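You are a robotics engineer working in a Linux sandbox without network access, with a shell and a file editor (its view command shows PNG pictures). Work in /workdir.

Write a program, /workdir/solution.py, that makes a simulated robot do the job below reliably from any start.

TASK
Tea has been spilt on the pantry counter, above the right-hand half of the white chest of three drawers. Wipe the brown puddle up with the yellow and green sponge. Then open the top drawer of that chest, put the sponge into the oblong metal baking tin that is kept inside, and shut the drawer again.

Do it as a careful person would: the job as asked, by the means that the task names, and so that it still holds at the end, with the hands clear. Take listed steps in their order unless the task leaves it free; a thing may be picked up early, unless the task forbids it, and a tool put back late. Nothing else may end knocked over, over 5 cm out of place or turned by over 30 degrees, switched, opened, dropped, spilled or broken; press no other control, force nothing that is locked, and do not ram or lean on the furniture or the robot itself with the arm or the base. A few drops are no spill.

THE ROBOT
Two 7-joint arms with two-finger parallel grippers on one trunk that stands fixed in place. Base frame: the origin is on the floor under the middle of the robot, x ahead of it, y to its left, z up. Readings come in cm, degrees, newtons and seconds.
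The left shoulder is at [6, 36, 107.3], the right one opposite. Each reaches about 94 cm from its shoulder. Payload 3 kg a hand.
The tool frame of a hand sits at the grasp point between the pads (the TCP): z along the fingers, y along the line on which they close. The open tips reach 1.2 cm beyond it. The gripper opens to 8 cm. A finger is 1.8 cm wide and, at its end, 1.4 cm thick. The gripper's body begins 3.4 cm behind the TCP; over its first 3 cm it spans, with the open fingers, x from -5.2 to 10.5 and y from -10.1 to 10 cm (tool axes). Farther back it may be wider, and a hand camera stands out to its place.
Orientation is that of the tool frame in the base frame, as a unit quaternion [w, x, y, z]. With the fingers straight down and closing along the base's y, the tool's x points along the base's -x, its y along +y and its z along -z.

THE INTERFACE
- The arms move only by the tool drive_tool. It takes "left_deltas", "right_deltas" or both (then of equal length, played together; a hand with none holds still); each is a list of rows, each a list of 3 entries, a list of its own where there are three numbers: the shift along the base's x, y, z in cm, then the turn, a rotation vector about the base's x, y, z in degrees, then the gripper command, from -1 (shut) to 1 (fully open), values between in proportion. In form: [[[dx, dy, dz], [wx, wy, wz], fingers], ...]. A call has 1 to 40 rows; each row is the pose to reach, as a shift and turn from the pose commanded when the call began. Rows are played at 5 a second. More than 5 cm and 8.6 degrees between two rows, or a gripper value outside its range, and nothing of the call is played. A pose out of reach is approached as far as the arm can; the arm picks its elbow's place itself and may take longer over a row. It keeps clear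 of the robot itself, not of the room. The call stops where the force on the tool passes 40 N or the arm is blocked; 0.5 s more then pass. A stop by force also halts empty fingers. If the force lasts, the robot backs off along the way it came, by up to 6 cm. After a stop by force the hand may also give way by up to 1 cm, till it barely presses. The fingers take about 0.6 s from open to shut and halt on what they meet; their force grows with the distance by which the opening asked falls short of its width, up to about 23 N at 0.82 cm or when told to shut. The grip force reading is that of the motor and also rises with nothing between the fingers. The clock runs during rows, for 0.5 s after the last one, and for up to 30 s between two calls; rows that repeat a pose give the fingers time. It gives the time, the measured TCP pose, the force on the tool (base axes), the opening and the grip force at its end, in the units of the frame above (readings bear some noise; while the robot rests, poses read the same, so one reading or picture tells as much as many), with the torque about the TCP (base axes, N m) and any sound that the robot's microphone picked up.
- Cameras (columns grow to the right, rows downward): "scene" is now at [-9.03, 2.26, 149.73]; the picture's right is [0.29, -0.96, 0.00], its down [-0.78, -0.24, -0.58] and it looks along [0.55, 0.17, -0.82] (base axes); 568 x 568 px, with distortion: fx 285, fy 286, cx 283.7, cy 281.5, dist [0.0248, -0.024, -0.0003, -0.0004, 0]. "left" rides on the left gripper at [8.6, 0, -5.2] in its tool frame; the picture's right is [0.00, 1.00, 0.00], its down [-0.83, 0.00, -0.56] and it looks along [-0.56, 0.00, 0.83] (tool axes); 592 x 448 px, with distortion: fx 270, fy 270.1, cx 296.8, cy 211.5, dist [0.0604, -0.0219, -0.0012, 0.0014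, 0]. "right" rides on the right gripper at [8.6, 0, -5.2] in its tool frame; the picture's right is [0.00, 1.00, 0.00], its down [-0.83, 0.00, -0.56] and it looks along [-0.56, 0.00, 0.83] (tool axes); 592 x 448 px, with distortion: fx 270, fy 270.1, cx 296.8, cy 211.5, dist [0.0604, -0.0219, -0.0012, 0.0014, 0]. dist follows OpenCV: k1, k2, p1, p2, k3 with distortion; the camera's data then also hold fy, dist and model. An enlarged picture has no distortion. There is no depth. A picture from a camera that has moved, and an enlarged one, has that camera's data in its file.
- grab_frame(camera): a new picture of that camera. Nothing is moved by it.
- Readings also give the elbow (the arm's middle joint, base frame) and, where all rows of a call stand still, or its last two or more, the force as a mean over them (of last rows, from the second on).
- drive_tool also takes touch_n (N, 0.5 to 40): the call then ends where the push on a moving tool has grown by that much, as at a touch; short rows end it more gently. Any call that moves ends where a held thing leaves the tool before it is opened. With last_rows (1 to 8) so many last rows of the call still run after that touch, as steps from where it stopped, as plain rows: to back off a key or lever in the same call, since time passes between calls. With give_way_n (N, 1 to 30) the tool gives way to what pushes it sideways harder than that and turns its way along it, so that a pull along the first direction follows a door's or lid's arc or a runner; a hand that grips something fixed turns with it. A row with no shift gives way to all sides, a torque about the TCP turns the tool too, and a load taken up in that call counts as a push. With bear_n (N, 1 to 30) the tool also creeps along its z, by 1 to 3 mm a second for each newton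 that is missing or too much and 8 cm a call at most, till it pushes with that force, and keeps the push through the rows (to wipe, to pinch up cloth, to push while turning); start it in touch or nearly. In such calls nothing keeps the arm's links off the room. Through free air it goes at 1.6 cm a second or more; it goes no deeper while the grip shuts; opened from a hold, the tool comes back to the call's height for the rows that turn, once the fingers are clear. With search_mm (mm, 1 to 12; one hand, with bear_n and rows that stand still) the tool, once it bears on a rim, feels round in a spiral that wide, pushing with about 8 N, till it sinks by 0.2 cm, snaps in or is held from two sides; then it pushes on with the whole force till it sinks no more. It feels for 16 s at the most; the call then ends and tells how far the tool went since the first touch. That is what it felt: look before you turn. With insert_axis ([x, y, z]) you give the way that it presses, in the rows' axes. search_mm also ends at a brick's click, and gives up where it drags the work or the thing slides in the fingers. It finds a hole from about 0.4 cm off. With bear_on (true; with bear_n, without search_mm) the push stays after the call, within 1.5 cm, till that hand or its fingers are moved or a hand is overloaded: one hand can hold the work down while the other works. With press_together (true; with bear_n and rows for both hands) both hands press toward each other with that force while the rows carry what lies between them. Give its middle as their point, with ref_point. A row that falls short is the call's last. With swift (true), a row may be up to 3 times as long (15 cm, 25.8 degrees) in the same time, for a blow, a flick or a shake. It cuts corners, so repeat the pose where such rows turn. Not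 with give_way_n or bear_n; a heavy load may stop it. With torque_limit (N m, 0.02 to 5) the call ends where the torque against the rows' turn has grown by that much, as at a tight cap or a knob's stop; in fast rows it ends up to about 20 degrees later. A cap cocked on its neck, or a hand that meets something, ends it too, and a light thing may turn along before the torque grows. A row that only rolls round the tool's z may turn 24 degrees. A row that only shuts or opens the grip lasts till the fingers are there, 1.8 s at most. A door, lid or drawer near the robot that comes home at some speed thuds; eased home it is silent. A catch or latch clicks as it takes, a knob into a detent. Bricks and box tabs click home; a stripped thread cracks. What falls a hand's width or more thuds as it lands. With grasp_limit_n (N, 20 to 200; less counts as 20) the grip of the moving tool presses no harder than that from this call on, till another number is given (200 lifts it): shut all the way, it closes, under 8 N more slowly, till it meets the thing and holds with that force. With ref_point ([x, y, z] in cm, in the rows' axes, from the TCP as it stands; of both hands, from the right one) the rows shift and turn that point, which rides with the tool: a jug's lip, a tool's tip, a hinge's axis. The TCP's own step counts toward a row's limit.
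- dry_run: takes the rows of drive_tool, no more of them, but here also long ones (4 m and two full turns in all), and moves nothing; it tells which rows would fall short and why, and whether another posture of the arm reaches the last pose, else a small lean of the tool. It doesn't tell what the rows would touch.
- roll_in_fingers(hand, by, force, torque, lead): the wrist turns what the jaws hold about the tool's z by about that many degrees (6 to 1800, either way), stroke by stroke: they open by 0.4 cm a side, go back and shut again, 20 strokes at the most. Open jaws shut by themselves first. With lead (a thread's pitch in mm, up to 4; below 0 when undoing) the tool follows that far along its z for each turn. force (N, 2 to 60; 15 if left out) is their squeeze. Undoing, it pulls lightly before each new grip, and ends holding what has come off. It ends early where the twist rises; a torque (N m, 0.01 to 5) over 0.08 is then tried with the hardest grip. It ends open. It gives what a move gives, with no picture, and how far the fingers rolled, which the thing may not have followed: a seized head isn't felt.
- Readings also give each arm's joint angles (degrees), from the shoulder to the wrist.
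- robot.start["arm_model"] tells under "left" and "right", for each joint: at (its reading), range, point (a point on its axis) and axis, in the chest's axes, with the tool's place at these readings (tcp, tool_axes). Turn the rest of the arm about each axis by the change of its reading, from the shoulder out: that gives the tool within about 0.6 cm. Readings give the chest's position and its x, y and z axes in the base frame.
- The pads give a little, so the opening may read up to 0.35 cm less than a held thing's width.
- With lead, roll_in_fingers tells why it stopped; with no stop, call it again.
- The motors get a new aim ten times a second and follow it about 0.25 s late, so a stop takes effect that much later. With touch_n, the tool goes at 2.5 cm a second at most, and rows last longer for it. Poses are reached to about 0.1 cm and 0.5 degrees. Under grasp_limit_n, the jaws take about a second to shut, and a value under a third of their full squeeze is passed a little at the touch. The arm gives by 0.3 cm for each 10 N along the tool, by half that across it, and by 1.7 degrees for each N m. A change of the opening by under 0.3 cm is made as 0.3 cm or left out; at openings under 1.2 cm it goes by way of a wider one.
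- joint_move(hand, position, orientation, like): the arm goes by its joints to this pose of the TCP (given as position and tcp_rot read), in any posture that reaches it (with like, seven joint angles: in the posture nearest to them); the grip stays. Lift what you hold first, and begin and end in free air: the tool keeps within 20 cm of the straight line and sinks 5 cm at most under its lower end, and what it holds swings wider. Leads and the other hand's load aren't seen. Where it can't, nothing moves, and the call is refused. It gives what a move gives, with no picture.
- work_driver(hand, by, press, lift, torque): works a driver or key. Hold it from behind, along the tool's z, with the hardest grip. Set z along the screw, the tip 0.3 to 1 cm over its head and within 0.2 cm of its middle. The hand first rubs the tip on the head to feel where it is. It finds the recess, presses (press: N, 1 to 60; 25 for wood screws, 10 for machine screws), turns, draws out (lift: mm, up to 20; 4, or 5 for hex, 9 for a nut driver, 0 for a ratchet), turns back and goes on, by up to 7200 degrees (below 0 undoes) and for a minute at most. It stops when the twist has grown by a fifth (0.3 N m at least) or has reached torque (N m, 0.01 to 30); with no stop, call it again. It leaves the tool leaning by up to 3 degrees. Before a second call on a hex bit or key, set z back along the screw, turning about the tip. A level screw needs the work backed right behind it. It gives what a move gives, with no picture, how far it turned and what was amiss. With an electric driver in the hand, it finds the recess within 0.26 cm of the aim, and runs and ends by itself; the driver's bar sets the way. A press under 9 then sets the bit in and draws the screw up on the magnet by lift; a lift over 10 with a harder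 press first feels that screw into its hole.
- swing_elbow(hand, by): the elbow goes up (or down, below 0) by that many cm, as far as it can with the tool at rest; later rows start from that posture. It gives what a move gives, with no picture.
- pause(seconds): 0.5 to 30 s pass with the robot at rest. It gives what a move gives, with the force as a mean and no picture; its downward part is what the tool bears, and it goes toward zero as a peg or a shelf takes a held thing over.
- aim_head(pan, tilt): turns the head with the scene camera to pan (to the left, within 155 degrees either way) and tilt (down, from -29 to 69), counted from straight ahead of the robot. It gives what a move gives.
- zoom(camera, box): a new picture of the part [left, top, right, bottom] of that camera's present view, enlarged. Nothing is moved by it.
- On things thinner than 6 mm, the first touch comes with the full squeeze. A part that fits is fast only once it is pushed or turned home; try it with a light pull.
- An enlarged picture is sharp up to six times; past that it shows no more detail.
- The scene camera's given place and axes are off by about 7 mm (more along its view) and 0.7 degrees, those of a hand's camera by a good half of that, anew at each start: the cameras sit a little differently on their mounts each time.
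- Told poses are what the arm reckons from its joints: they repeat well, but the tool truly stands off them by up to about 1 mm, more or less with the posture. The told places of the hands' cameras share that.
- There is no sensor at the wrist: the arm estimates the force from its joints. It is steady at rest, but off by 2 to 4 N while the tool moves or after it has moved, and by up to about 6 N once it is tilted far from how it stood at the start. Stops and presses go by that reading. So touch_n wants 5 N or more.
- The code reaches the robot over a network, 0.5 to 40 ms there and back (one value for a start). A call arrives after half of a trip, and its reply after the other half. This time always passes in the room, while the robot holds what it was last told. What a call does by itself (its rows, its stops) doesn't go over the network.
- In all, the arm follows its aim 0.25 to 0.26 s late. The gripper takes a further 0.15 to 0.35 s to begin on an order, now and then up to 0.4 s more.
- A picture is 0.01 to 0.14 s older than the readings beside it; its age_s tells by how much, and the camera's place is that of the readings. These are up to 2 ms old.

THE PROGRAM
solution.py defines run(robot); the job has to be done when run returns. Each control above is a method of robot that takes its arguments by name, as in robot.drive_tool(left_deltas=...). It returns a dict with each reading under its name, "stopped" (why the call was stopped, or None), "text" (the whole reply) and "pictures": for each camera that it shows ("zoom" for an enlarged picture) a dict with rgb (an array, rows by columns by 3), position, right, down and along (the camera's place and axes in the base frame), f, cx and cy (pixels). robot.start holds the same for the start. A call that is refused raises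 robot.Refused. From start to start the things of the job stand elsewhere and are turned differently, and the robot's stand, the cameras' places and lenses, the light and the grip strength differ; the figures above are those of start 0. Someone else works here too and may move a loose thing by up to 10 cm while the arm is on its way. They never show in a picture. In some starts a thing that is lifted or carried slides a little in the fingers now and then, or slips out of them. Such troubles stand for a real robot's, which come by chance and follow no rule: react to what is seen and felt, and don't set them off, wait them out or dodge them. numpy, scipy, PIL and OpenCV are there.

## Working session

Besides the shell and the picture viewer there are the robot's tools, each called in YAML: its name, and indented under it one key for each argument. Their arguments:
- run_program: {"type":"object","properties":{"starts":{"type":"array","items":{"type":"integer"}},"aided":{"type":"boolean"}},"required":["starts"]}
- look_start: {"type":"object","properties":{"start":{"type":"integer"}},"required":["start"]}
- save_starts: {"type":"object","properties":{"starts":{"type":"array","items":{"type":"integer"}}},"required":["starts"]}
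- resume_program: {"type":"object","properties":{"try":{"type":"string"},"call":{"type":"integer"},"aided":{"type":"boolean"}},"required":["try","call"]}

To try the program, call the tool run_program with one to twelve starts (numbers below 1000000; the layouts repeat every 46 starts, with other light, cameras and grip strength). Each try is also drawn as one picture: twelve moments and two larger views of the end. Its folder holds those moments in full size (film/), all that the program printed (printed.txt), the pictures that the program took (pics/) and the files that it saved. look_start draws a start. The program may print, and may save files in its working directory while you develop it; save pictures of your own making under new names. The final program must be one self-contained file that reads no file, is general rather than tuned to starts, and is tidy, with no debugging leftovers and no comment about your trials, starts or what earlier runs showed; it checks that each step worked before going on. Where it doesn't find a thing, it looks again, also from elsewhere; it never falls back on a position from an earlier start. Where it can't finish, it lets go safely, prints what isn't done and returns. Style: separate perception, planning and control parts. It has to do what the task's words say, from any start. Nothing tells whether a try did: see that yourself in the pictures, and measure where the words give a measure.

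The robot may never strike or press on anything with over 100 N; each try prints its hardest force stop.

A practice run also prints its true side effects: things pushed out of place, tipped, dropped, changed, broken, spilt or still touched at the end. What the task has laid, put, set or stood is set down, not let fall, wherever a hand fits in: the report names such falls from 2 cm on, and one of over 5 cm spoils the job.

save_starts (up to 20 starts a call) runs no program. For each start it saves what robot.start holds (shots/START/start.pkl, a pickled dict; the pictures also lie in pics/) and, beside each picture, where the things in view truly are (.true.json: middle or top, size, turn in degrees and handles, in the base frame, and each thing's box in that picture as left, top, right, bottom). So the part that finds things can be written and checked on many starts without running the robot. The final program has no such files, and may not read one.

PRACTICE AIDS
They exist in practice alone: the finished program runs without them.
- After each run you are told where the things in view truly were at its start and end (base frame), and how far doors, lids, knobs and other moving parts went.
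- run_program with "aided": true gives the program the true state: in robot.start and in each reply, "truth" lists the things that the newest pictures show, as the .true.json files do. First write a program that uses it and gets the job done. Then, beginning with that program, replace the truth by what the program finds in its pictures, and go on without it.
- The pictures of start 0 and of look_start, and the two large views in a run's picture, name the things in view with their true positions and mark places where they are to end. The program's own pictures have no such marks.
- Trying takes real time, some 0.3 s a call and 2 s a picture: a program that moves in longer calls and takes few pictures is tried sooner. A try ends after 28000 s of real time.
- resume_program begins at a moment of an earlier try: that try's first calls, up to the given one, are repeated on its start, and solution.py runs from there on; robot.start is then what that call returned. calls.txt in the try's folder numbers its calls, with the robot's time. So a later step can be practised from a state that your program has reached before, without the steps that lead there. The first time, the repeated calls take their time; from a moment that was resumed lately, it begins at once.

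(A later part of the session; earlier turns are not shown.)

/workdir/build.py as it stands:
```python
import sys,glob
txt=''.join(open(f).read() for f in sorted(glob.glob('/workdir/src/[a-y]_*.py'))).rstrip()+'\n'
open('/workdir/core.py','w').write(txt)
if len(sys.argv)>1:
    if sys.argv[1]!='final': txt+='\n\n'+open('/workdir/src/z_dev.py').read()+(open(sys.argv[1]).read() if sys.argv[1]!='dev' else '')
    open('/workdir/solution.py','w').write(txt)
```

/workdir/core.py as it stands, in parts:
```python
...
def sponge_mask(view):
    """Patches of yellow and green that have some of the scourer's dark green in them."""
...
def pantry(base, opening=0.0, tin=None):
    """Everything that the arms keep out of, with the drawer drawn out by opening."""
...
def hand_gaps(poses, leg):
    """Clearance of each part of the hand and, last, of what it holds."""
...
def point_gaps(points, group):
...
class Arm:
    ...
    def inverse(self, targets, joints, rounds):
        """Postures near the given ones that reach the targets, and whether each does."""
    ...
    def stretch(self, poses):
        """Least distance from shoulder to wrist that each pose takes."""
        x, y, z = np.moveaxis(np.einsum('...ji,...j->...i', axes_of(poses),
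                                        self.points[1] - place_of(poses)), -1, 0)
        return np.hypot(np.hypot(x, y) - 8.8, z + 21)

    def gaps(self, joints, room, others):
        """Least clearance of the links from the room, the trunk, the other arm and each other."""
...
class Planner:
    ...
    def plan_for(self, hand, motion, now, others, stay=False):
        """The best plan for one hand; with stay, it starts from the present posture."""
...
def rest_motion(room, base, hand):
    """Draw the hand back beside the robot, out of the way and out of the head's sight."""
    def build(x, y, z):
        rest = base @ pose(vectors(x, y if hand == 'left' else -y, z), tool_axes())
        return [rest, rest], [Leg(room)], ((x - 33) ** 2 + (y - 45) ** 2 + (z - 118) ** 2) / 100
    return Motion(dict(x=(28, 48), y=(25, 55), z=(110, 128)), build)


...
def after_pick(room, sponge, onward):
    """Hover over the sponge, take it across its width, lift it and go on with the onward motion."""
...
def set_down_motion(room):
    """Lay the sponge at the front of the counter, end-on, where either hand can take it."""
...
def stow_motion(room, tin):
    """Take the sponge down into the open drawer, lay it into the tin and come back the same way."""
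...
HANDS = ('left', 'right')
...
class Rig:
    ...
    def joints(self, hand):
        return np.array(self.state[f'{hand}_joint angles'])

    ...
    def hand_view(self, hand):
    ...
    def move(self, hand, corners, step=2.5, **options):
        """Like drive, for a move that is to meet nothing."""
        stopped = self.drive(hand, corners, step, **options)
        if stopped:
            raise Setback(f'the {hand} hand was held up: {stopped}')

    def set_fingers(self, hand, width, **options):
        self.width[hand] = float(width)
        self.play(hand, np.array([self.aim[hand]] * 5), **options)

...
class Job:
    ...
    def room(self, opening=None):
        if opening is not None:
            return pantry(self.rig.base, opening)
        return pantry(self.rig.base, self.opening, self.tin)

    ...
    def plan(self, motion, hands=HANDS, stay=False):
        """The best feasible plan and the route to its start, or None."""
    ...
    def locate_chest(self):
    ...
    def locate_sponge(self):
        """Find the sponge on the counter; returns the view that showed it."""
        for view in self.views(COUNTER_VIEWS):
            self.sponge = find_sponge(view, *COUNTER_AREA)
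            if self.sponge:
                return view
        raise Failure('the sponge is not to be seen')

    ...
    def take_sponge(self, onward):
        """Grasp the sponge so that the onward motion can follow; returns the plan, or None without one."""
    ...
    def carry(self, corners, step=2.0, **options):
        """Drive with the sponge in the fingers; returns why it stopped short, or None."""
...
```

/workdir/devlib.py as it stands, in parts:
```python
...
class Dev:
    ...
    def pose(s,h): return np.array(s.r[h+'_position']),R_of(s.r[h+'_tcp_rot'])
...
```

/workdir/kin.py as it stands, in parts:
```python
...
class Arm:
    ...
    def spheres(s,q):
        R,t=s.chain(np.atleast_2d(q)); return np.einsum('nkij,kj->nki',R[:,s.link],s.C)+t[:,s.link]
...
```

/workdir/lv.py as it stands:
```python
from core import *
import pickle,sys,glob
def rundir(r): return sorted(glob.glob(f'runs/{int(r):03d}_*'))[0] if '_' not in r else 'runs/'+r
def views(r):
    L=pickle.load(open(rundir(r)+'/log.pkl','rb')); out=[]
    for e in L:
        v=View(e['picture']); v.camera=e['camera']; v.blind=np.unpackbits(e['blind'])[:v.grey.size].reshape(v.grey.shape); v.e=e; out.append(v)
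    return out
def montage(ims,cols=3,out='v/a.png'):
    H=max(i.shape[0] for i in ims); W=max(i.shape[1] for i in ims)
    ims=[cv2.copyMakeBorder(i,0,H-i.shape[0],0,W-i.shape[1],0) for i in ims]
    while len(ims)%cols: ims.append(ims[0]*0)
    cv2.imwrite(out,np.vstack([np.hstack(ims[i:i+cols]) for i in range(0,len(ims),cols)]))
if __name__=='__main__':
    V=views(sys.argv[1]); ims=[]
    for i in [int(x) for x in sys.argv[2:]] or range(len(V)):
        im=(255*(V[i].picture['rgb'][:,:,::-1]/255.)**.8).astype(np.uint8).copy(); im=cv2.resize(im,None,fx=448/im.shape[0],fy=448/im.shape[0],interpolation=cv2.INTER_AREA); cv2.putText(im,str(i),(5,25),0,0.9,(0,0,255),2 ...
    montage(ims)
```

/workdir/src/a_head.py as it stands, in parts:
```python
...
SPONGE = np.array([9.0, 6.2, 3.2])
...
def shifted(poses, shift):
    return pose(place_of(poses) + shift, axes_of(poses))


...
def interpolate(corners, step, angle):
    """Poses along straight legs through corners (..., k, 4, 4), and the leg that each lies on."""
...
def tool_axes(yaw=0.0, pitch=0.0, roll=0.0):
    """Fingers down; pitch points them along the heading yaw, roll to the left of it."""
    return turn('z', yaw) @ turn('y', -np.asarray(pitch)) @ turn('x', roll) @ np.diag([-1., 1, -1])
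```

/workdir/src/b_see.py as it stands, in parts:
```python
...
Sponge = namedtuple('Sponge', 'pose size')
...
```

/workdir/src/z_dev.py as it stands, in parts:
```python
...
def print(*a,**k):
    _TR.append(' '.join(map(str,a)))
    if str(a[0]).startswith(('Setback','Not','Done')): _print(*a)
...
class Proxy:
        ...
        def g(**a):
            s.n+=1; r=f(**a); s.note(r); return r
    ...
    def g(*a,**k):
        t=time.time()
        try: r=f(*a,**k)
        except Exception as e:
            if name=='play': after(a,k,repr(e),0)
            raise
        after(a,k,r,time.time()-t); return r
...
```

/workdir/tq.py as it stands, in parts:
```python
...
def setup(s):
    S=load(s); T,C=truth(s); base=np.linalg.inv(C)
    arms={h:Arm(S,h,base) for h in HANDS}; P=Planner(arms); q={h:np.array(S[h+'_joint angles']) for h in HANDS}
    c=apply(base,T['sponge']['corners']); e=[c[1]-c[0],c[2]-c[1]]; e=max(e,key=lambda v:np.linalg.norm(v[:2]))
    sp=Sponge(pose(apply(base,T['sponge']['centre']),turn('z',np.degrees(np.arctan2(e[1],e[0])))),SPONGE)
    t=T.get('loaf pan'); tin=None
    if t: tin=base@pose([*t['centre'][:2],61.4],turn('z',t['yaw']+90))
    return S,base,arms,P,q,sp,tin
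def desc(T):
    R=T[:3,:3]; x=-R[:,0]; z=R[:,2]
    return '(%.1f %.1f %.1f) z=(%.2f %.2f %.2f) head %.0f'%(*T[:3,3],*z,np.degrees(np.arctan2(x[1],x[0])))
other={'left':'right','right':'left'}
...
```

View /workdir/v/a.png

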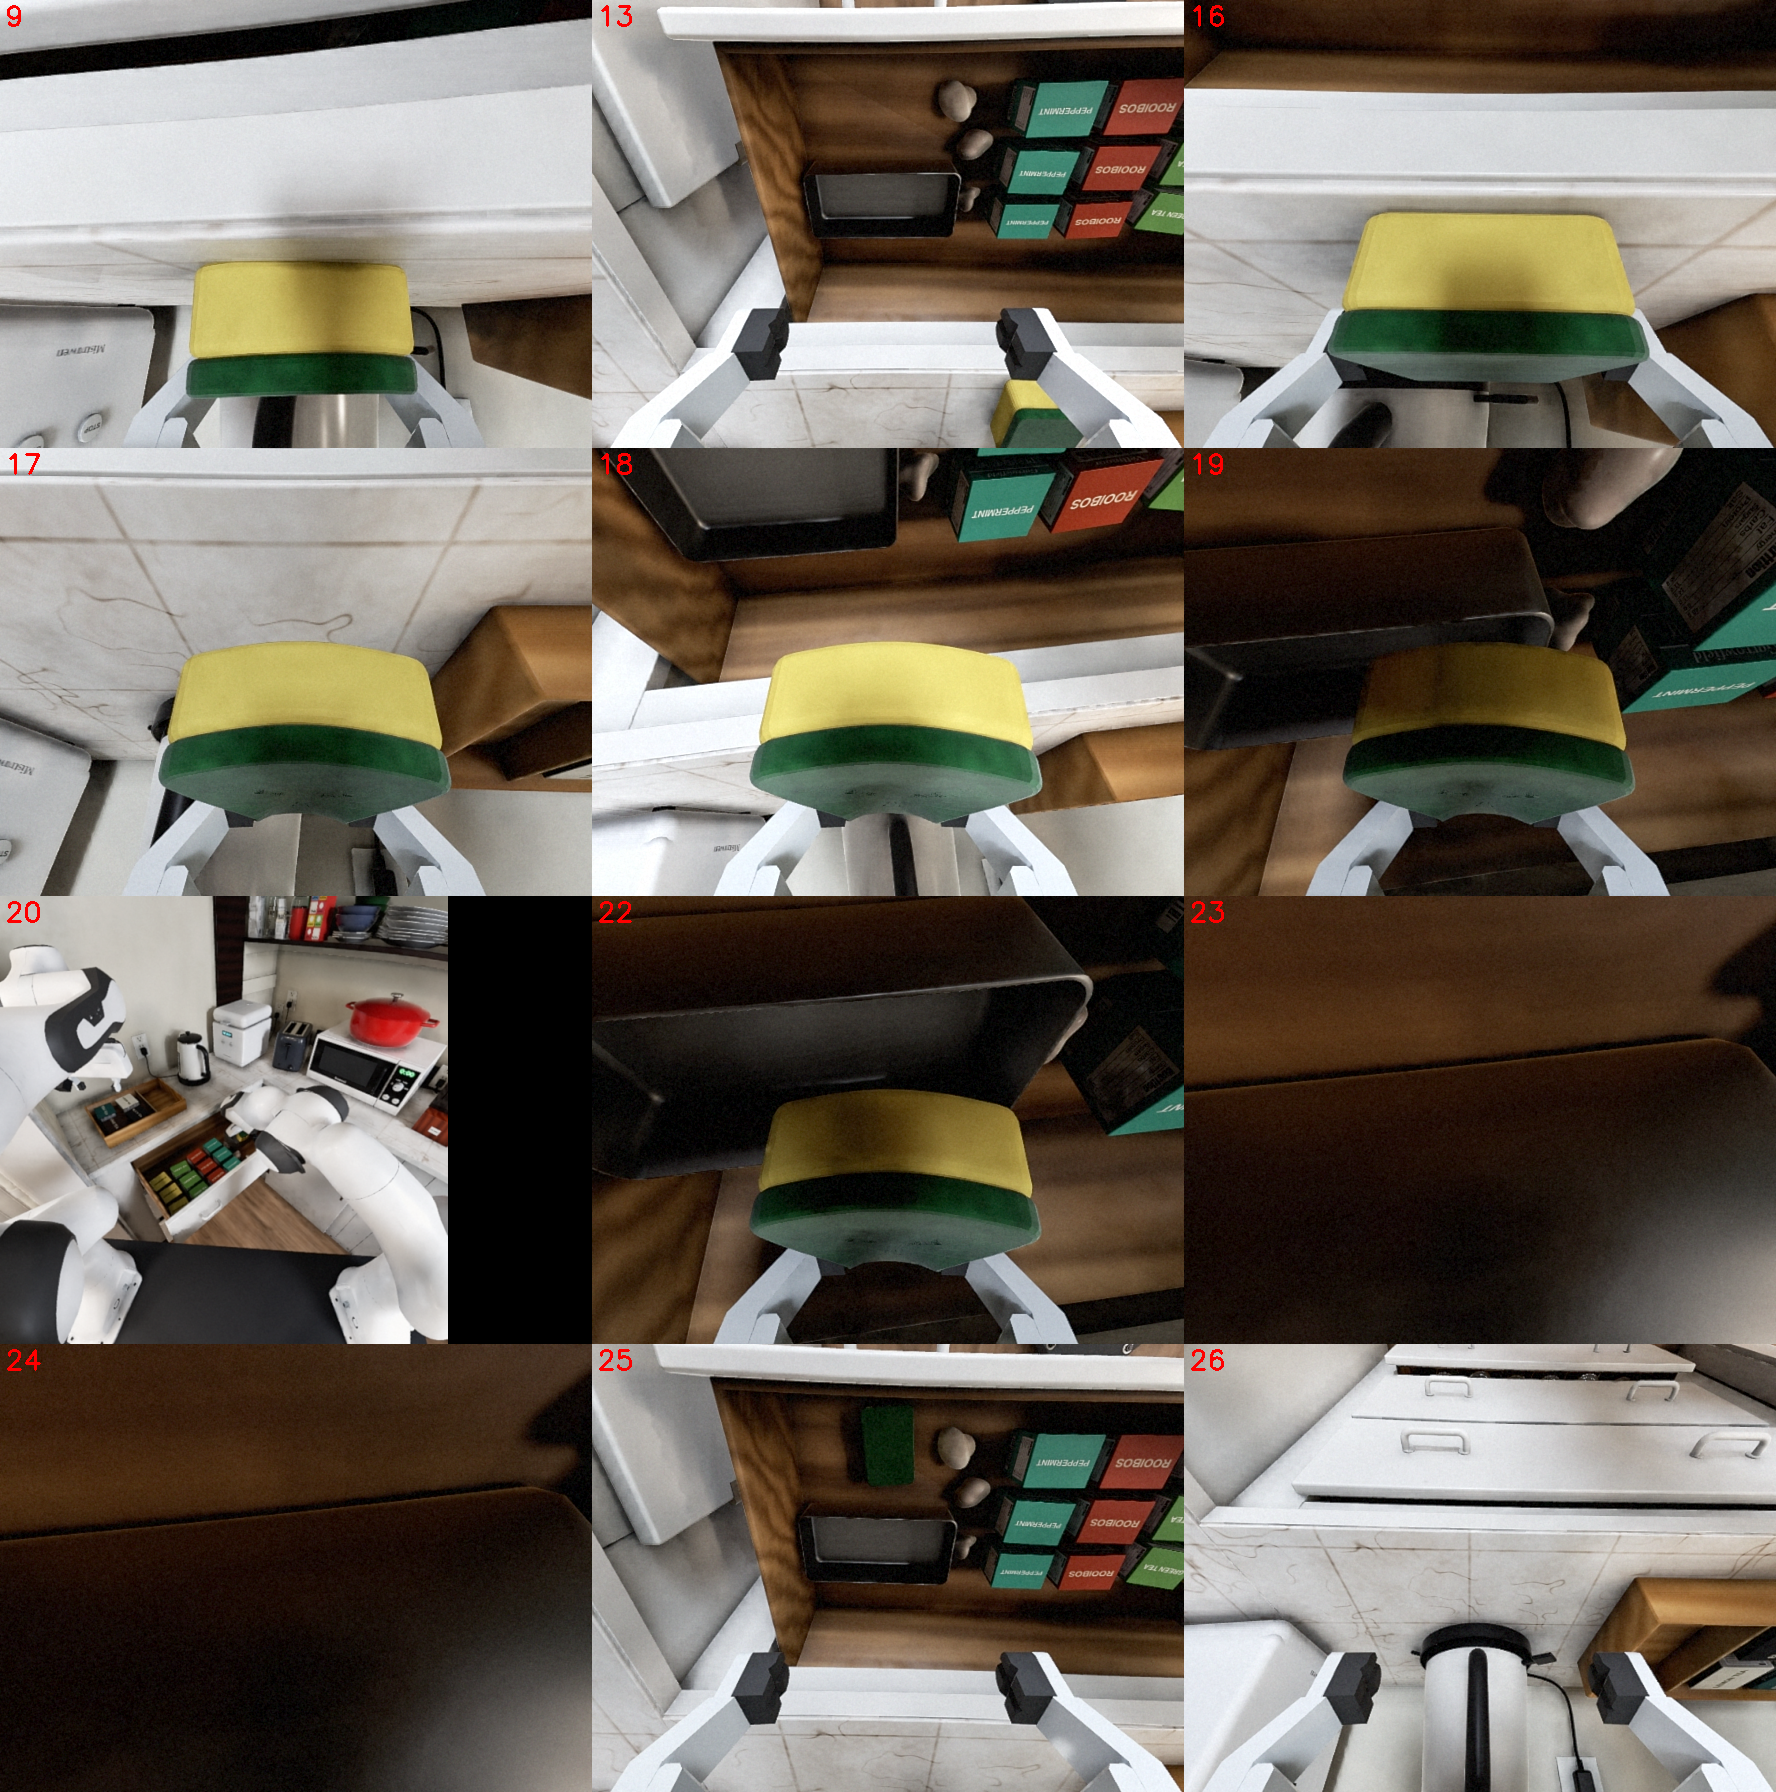

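```bash
cd /workdir && export OMP_NUM_THREADS=1; sed -n '/pull_handle/,$p' runs/015_start3/trace.txt | sed 's/ q\[[^]]*\]//' | cut -c1-150 | grep -v follow; python3 lv.py 015_start3 13 17 18 22 23 24 25 21 11
```

```text
plan left pull_handle 0.7 in 1s (-4.9 -20.0 71.4|0.97 -0.06 -0.24|-93) (0.9 -20.4 70.0|0.97 -0.06 -0.24|-93) (-21.1 -20.4 70.0|0.97 -0.06 -0.24|-93) (
  #44 90s l (-5.0 -20.0 71.4|0.97 -0.06 -0.24|-93) w2.1/0.1 F[4, -2, 1]  
  #45 91s l (-2.5 -20.1 70.8|0.97 -0.06 -0.24|-93) w2.1/0.0 F[4, -1, 1]  
  view 11 #46 left pull_handle
  #47 94s l (0.9 -20.3 69.9|0.97 -0.06 -0.24|-93) w2.1/0.0 F[2, -1, 0] {'touch_n': 6} stopped in row 14 (left hand): the force on the tool changed by 
  #48 95s l (0.8 -20.4 69.9|0.97 -0.06 -0.24|-93) w2.1/0.1 F[2, -1, 1]  
  #49 97s l (0.8 -20.4 70.0|0.97 -0.06 -0.24|-93) w1.0/43.1 F[3, -1, 3] {'give_way_n': 5} 
  #50 106s l (-20.1 -20.6 70.0|0.97 -0.05 -0.24|-93) w1.0/42.9 F[20, -13, 0] {'touch_n': 34} 
  #51 108s l (-20.1 -20.6 70.0|0.97 -0.05 -0.24|-93) w2.2/0.1 F[3, 0, 1]  
  #52 110s l (-24.0 -20.3 70.9|0.97 -0.05 -0.24|-93) w2.2/0.1 F[2, -1, 0]  
plan left views 0.5 in 0s (-14.8 -20.1 96.2|-0.06 -0.00 -1.00|0) (-14.8 -20.1 96.2|-0.06 -0.00 -1.00|0)
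  #55 115s l (-14.8 -20.2 96.3|-0.06 0.01 -1.00|0) w8.0/0.0 F[1, -2, 1]  
  view 12 #56 left views
  opening 21.10000000000002
plan left views 0.0 in 0s (-14.8 -20.1 96.4|-0.07 0.00 -1.00|-0) (-14.8 -20.1 96.4|-0.07 0.00 -1.00|-0)
  #58 118s l (-14.9 -20.1 96.3|-0.07 -0.00 -1.00|-0) w8.0/0.1 F[1, -2, 0]  
  view 13 #59 left views
  tin (3.70 -22.10 61.40 yaw 91.3)
plan left views 0.1 in 0s (-5.3 -14.0 104.8|0.20 0.00 -0.98|1) (-5.3 -14.0 104.8|0.20 0.00 -0.98|1)
  #61 121s l (-5.3 -14.0 104.8|0.21 -0.00 -0.98|1) w8.0/0.0 F[1, -2, -1]  
  view 14 #62 left views
  sponge ('(7.38 -6.75 89.10 yaw 180.0)', array([9. , 6.2, 3.2]))
plan left take_sponge 53.4 in 6s (5.9 -6.8 96.8|0.53 -0.11 -0.84|-0) (5.9 -6.8 89.8|0.53 -0.11 -0.84|-0) (5.9 -6.8 92.6|0.53 -0.11 -0.84|-0) (-3.6 -11
plan right take_sponge 428.6 in 6s (7.7 -6.8 97.0|0.42 -0.15 -0.90|-0) (7.7 -6.8 90.0|0.42 -0.15 -0.90|-0) (7.7 -6.8 95.1|0.42 -0.15 -0.90|-0) (-1.5 -
  #67 142s l (5.8 -6.8 96.8|0.52 -0.11 -0.84|-0) w8.0/0.1 F[2, -2, 0]  
  view 15 #68 left take_sponge
  sponge ('(7.49 -6.47 89.10 yaw 1.4)', array([9. , 6.2, 3.2]))
  #69 146s l (5.9 -6.5 89.8|0.53 -0.09 -0.84|1) w8.0/0.1 F[3, -2, 1] {'touch_n': 7} 
  view 16 #70 left take_sponge
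  match 0.89
  #72 150s l (6.0 -6.5 89.8|0.53 -0.10 -0.84|2) w2.9/12.4 F[3, -3, 2]  
  #72 150s l (6.0 -6.5 89.8|0.53 -0.10 -0.84|2) w2.9/12.4 F[3, -3, 2]  
  #73 151s l (5.9 -6.7 92.5|0.53 -0.11 -0.84|0) w2.9/11.4 F[2, -4, -1]  
  view 17 #74 left take_sponge
  #75 153s l (-3.6 -11.1 93.5|0.24 -0.04 -0.97|0) w2.9/11.5 F[0, -2, -2]  
  view 18 #76 left stow
  #77 155s l (-3.6 -11.1 73.3|0.24 -0.04 -0.97|0) w2.9/12.1 F[1, -1, 1]  
  view 19 #78 left stow
  view 20 #79 None zoom_view
  view 21 #80 None zoom_view
  #81 157s l (0.7 -16.2 73.4|0.23 -0.04 -0.97|0) w2.9/11.6 F[2, -2, -1]  
  view 22 #82 left stow
  #83 160s l (0.8 -16.3 69.0|0.23 -0.04 -0.97|0) w2.9/12.2 F[4, -1, 1] {'touch_n': 6} stopped in row 13 (left hand): the force on the tool changed by 
  view 23 #84 left stow
  #85 162s l (0.7 -16.3 68.9|0.23 -0.04 -0.97|0) w6.5/0.1 F[3, -2, 0]  
  view 24 #86 left stow
  #87 164s l (0.5 -16.3 73.3|0.23 -0.04 -0.97|0) w6.5/0.1 F[1, -1, -2]  
  #88 167s l (-3.7 -11.1 93.6|0.23 -0.04 -0.97|0) w6.5/0.1 F[1, -3, -2]  
plan left views 0.2 in 0s (-14.8 -19.8 96.2|-0.06 0.00 -1.00|-0) (-14.8 -19.8 96.2|-0.06 0.00 -1.00|-0)
  #90 170s l (-14.8 -19.7 96.2|-0.07 0.00 -1.00|0) w8.0/0.0 F[2, -4, 0]  
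  view 25 #91 left views
  tin (3.70 -22.10 61.40 yaw 91.3)
plan left push_front 1.4 in 1s (-22.4 -22.1 79.4|0.71 0.00 -0.71|0) (-22.4 -22.1 75.4|0.71 0.00 -0.71|0) (-19.9 -22.1 75.4|0.71 0.00 -0.71|0) (-10.8 -
  #94 176s l (-22.4 -22.1 79.4|0.70 -0.00 -0.71|0) w0.0/30.1 F[3, -3, 1]  
  #95 178s l (-22.4 -22.1 75.3|0.70 -0.00 -0.71|0) w0.0/30.7 F[2, -3, 1] {'touch_n': 8} 
  #96 188s l (-1.6 -22.1 75.4|0.69 0.01 -0.73|0) w0.0/30.5 F[-15, 4, 1] {'touch_n': 34} 
  #97 191s l (1.4 -22.1 75.4|0.69 0.00 -0.73|-0) w0.0/30.3 F[-16, 5, 2] {'touch_n': 15} 
  #98 192s l (-4.6 -22.0 78.4|0.68 0.00 -0.73|0) w0.0/29.9 F[2, -4, -1]  
plan left views 0.3 in 0s (-5.4 -14.3 104.7|0.21 0.01 -0.98|2) (-5.4 -14.3 104.7|0.21 0.01 -0.98|2)
  #101 196s l (-5.4 -14.3 104.7|0.21 0.01 -0.98|2) w8.0/0.0 F[1, -3, -2]  
  view 26 #102 left views
  opening 0.30000000000000204
```

View /workdir/v/a.png

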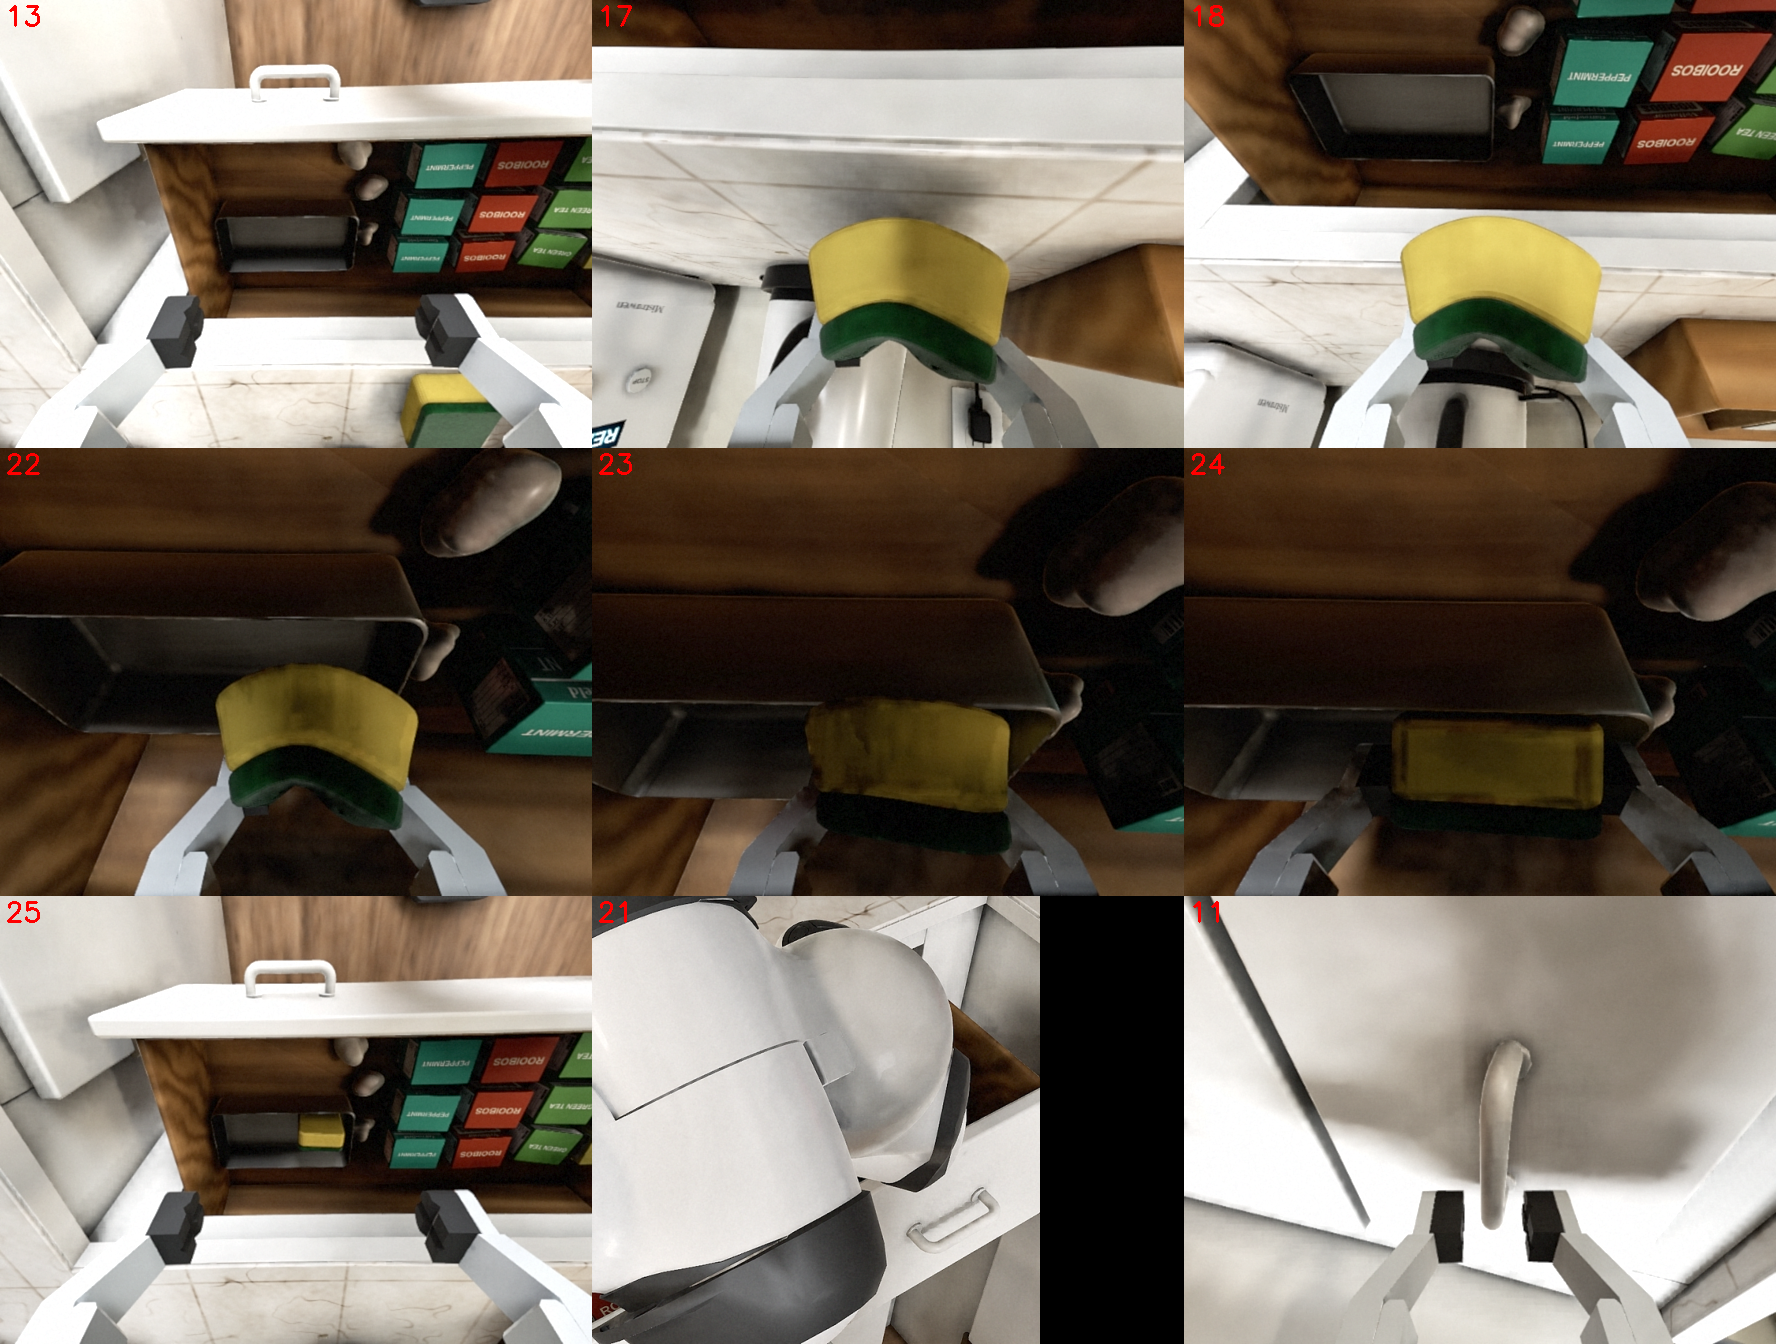

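```bash
cd /workdir && export OMP_NUM_THREADS=1; cat > diag.py <<'E'
from tq import *
def diag(arm,plan,others):
    poses,on=interpolate(plan.corners,1.0,4); q=plan.joints[None]; Q=[]
    for p in poses:
        q,ok=arm.inverse(p[None],q,10); Q.append(q[0])
    Q=np.array(Q)
    for i,leg in enumerate(plan.legs):
        m=on==i; g=hand_gaps(poses[m][None],leg)[0].min(0)
        c=arm.spheres(Q[m]); sg=np.min([point_gaps(c,gr)-arm.radii for gr in leg.room[1:]],0).min(0)[2:15]
        print('    leg',i,desc(plan.corners[i+1]),'fing %.1f'%g[:6].min(),'hand',g[6:12].round(1).tolist() if 0 else ' '.join('%.1f'%x for x in g[6:12]),'load %.1f'%g[-1],'arm %.1f(%d)'%(arm.gaps(Q[m],leg.room,others).min(),sg.argmin()+2),'slack %.0f(j%d)'%(np.minimum(Q[m]-arm.low,arm.high-Q[m]).min(),np.minimum(Q[m]-arm.low,arm.high-Q[m]).min(0).argmin()+1),'str %.1f'%arm.stretch(poses[m]).max())
if __name__=='__main__':
  s=int(sys.argv[1]); S,base,arms,P,q,sp,tin=setup(s); W=float(sys.argv[2]); room=pantry(base)
  for h in HANDS: q[h]=P.plan_for(h,rest_motion(room,base,h),q[h],arms[other[h]].spheres(q[other[h]])).joints
  tin=shifted(tin,[-W,0,0]); r=pantry(base,W,tin); print('tin',desc(tin@pose([0,0,0],tool_axes())))
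  m=after_pick(r,Sponge(pose([8,-6.5,89.1]),SPONGE),stow_motion(r,tin))
  for h in sys.argv[3:]:
    o=arms[other[h]].spheres(q[other[h]]); t=time.time(); p=P.plan_for(h,m,q[h],o); print(h,'%.1f in %.0fs'%(p.cost,time.time()-t),p.joints.round(),'sponge',desc(p.corners[6]@p.legs[1].hold.pose[0]@pose([0,0,0],tool_axes()))); diag(arms[h],p._replace(corners=p.corners[:8],legs=p.legs[:7]),o)
E
python3 diag.py 3 22.7 left right; python3 - <<'E'
import sys; sys.path.insert(0,'/workdir')
from tq import *
S,base,arms,*_=setup(3); print(arms['left'].low,arms['left'].high)
E
```

```text
tin (2.3 -22.0 61.4) z=(0.00 0.00 -1.00) head -90
left 27.9 in 7s [ 36.  14. -22. 122. -22.  30.  77.] sponge (2.2 -17.7 65.7) z=(0.04 0.03 -1.00) head -7
    leg 0 (7.7 -6.5 89.7) z=(0.37 -0.10 -0.92) head -0 fing 0.2 hand 0.5 3.1 4.4 6.9 4.2 3.2 load inf arm 10.8(5) slack 39(j7) str 48.2
    leg 1 (7.7 -6.5 93.8) z=(0.37 -0.10 -0.92) head -0 fing 1.3 hand 0.5 3.9 4.4 7.6 4.9 3.2 load 1.5 arm 11.6(14) slack 39(j7) str 47.9
    leg 2 (-3.5 -10.2 91.9) z=(0.40 -0.02 -0.91) head -8 fing 3.8 hand 3.8 7.2 5.2 8.0 8.0 3.2 load 2.6 arm 12.1(5) slack 31(j7) str 48.7
    leg 3 (-3.5 -10.2 71.2) z=(0.40 -0.02 -0.91) head -8 fing 2.4 hand 4.7 5.1 2.8 3.9 1.4 3.2 load 0.9 arm 3.7(11) slack 20(j7) str 51.7
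    leg 4 (1.8 -17.7 71.2) z=(0.40 -0.02 -0.91) head -8 fing 2.2 hand 3.1 1.9 0.8 4.4 1.9 2.1 load 1.4 arm 3.2(12) slack 21(j7) str 60.0
    leg 5 (1.8 -17.7 66.3) z=(0.40 -0.02 -0.91) head -8 fing 1.9 hand 1.1 2.3 1.2 3.8 2.6 2.1 load 0.3 arm 1.5(11) slack 28(j7) str 61.6
    leg 6 (1.8 -17.7 71.2) z=(0.40 -0.02 -0.91) head -8 fing 0.8 hand 2.1 1.9 0.8 4.6 2.6 2.1 load inf arm 2.0(11) slack 28(j7) str 61.2
right 17.1 in 7s [ 53.  51. -14.  66.  21.  41. -13.] sponge (2.1 -18.8 64.5) z=(-0.06 0.04 -1.00) head -0
    leg 0 (8.4 -6.5 90.0) z=(0.42 0.05 -0.90) head -0 fing 0.8 hand 1.4 4.8 4.2 6.6 3.9 3.2 load inf arm 10.7(14) slack 43(j2) str 67.6
    leg 1 (8.4 -6.5 95.4) z=(0.42 0.05 -0.90) head -0 fing 1.8 hand 2.2 5.6 4.2 7.4 4.8 3.2 load 1.8 arm 10.7(14) slack 44(j2) str 67.5
    leg 2 (-3.9 -15.7 92.4) z=(0.37 0.03 -0.93) head -1 fing 4.8 hand 6.4 7.4 4.2 8.0 8.0 3.2 load 2.2 arm 11.7(14) slack 49(j2) str 66.8
    leg 3 (-3.9 -15.7 70.4) z=(0.37 0.03 -0.93) head -1 fing 1.8 hand 4.8 6.3 3.2 3.8 1.2 3.2 load 0.3 arm 2.6(12) slack 39(j2) str 60.5
    leg 4 (2.5 -18.8 70.4) z=(0.37 0.03 -0.93) head -1 fing 1.4 hand 3.5 2.2 0.5 4.6 2.0 0.9 load 0.4 arm 2.4(14) slack 28(j2) str 67.1
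    leg 5 (2.5 -18.8 65.4) z=(0.37 0.03 -0.93) head -1 fing 2.4 hand 0.9 2.5 1.4 2.8 2.1 0.9 load 0.5 arm 1.0(12) slack 19(j2) str 68.8
    leg 6 (2.5 -18.8 70.4) z=(0.37 0.03 -0.93) head -1 fing 1.5 hand 1.7 2.2 0.5 3.6 2.1 0.9 load inf arm 1.4(12) slack 21(j2) str 68.5
[-164.  -99. -164.    6. -164.  -33. -209.] [164.  99. 164. 174. 164. 179. 119.]
```

```bash
cd /workdir && cat > x2.py <<'E'
def experiment(robot):
    job=Job(robot); job.locate_chest(); rig=job.rig
    job.locate_sponge()
    for widths in ((5.5,6.0,6.4,6.7,7.0,7.3),(6.6,7.0),(6.8,7.2),(7.0,7.4)):
        plan=job.take_sponge(set_down_motion(job.room())); h=plan.hand
        *_, via, over, down, away = plan.corners
        job.carry([via,over])
        for w in widths:
            rig.set_fingers(h,w); v=rig.hand_view(h)
            m=sponge_mask(v); r=np.nonzero(m)[0]; print('Done',w,rig.state[h+'_gripper_width'],rig.state[h+'_gripper_force'],m.sum(),r.mean().round())
        rig.set_fingers(h,8); rig.move(h,[away]); job.locate_sponge()
E
python3 build.py x2.py
```

```text
(no output)
```

run_program:
  starts: [5]
  aided: true

```text
start 5: the program ran to its end; ended at 129 s after 95 calls; force stops 0; side effects: none; picture: runs/016_start5/film.png
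truly, at the start (base frame, cm): sponge middle [69.8, 18.0, 89.1]; top pantry drawer middle [74.5, 25.3, 67.0], slid to 0.0 (shut 0.0, open 29.6); loaf pan middle [96.4, 16.1, 64.4], turned -135.0 degrees; black tea box middle [57.9, 41.7, 90.3], turned -130.0 degrees; wooden tray middle [63.1, 44.0, 90.4], turned -135.0 degrees; lemon tea box middle [65.5, 49.3, 90.3], turned -133.0 degrees; chai tea box middle [51.2, 48.4, 90.3], turned -136.0 degrees; mint tea box middle [58.8, 56.0, 90.3], turned -139.0 degrees; kettle switch middle [82.8, 27.2, 91.3], turned to 0.0 degrees (shut 0.0, open 14.0); kettle lid middle [93.3, 24.0, 109.0], turned to -0.0 degrees (shut 0.0, open 82.0); kettle plug middle [91.9, 48.1, 103.0], turned -45.0 degrees; kettle middle [91.3, 22.0, 98.9], turned -135.0 degrees; kettle cord middle [94.9, 34.7, 89.7]; kettle base middle [93.5, 24.3, 88.6], turned -135.0 degrees
truly, at the end (base frame, cm): sponge middle [73.5, 14.3, 89.1]; top pantry drawer middle [74.5, 25.3, 67.0], slid to 0.0 (shut 0.0, open 29.6); loaf pan middle [96.4, 16.1, 64.4], turned -135.0 degrees; kettle middle [91.3, 22.0, 98.9], turned -135.0 degrees; kettle switch middle [82.8, 27.2, 91.3], turned to 0.0 degrees (shut 0.0, open 14.0); kettle lid middle [93.3, 24.0, 109.0], turned to -0.0 degrees (shut 0.0, open 82.0); chai tea box middle [51.2, 48.4, 90.3], turned -136.0 degrees; black tea box middle [57.9, 41.7, 90.3], turned -130.0 degrees; kettle base middle [93.5, 24.3, 88.6], turned -135.0 degrees; wooden tray middle [63.1, 44.0, 90.4], turned -135.0 degrees; mint tea box middle [58.8, 56.0, 90.3], turned -139.0 degrees; toaster cancel button middle [102.5, -21.7, 91.3], slid to -0.0 (shut 0.0, open 0.2); rice cooker stop button middle [110.9, 9.8, 100.0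], slid to -0.0 (shut 0.0, open 0.3); lemon tea box middle [65.5, 49.3, 90.3], turned -133.0 degrees; toaster browning dial middle [99.8, -27.1, 91.3], turned to 100.0 degrees (shut 0.0, open 250.0)
truly, parts that move: top pantry drawer slides from 0 (shut) to 296 (open) mm: 0 at the start, 0 to 0 on the way, 0 at the end; kettle switch turns from 0 (shut) to 14 (open) degrees: 0 at the start, 0 to 0 on the way, 0 at the end; kettle lid turns from 0 (shut) to 82 (open) degrees: -0 at the start, -0 to -0 on the way, -0 at the end; microwave stop button slides from 0 (shut) to 3 (open) mm: -0 at the start, -0 to -0 on the way, -0 at the end; microwave start button slides from 0 (shut) to 3 (open) mm: -0 at the start, -0 to -0 on the way, -0 at the end; microwave door turns from 0 (shut) to 95 (open) degrees: 0 at the start, 0 to 0 on the way, 0 at the end; microwave timer dial turns from 0 (shut) to 180 (open) degrees: 0 at the start, 0 to 0 on the way, 0 at the end; toaster cancel button slides from 0 (shut) to 2 (open) mm: -0 at the start, -0 to -0 on the way, -0 at the end
Done 5.5 5.62 3.0 38776 323.0
Done 6.0 6.07 1.6 39726 326.0
Done 6.4 6.37 0.3 40471 331.0
Done 6.7 6.68 0.2 31459 236.0
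Done 7.0 6.98 0.1 31472 236.0
Done 7.3 7.27 0.1 31509 235.0
Done 6.6 6.59 0.0 32084 236.0
Done 7.0 6.98 0.0 32222 236.0
Done 6.8 6.77 0.1 33586 229.0
Done 7.2 7.16 0.0 33564 229.0
Done 7.0 6.98 0.1 34664 228.0
Done 7.4 7.4 0.2 34727 228.0
```

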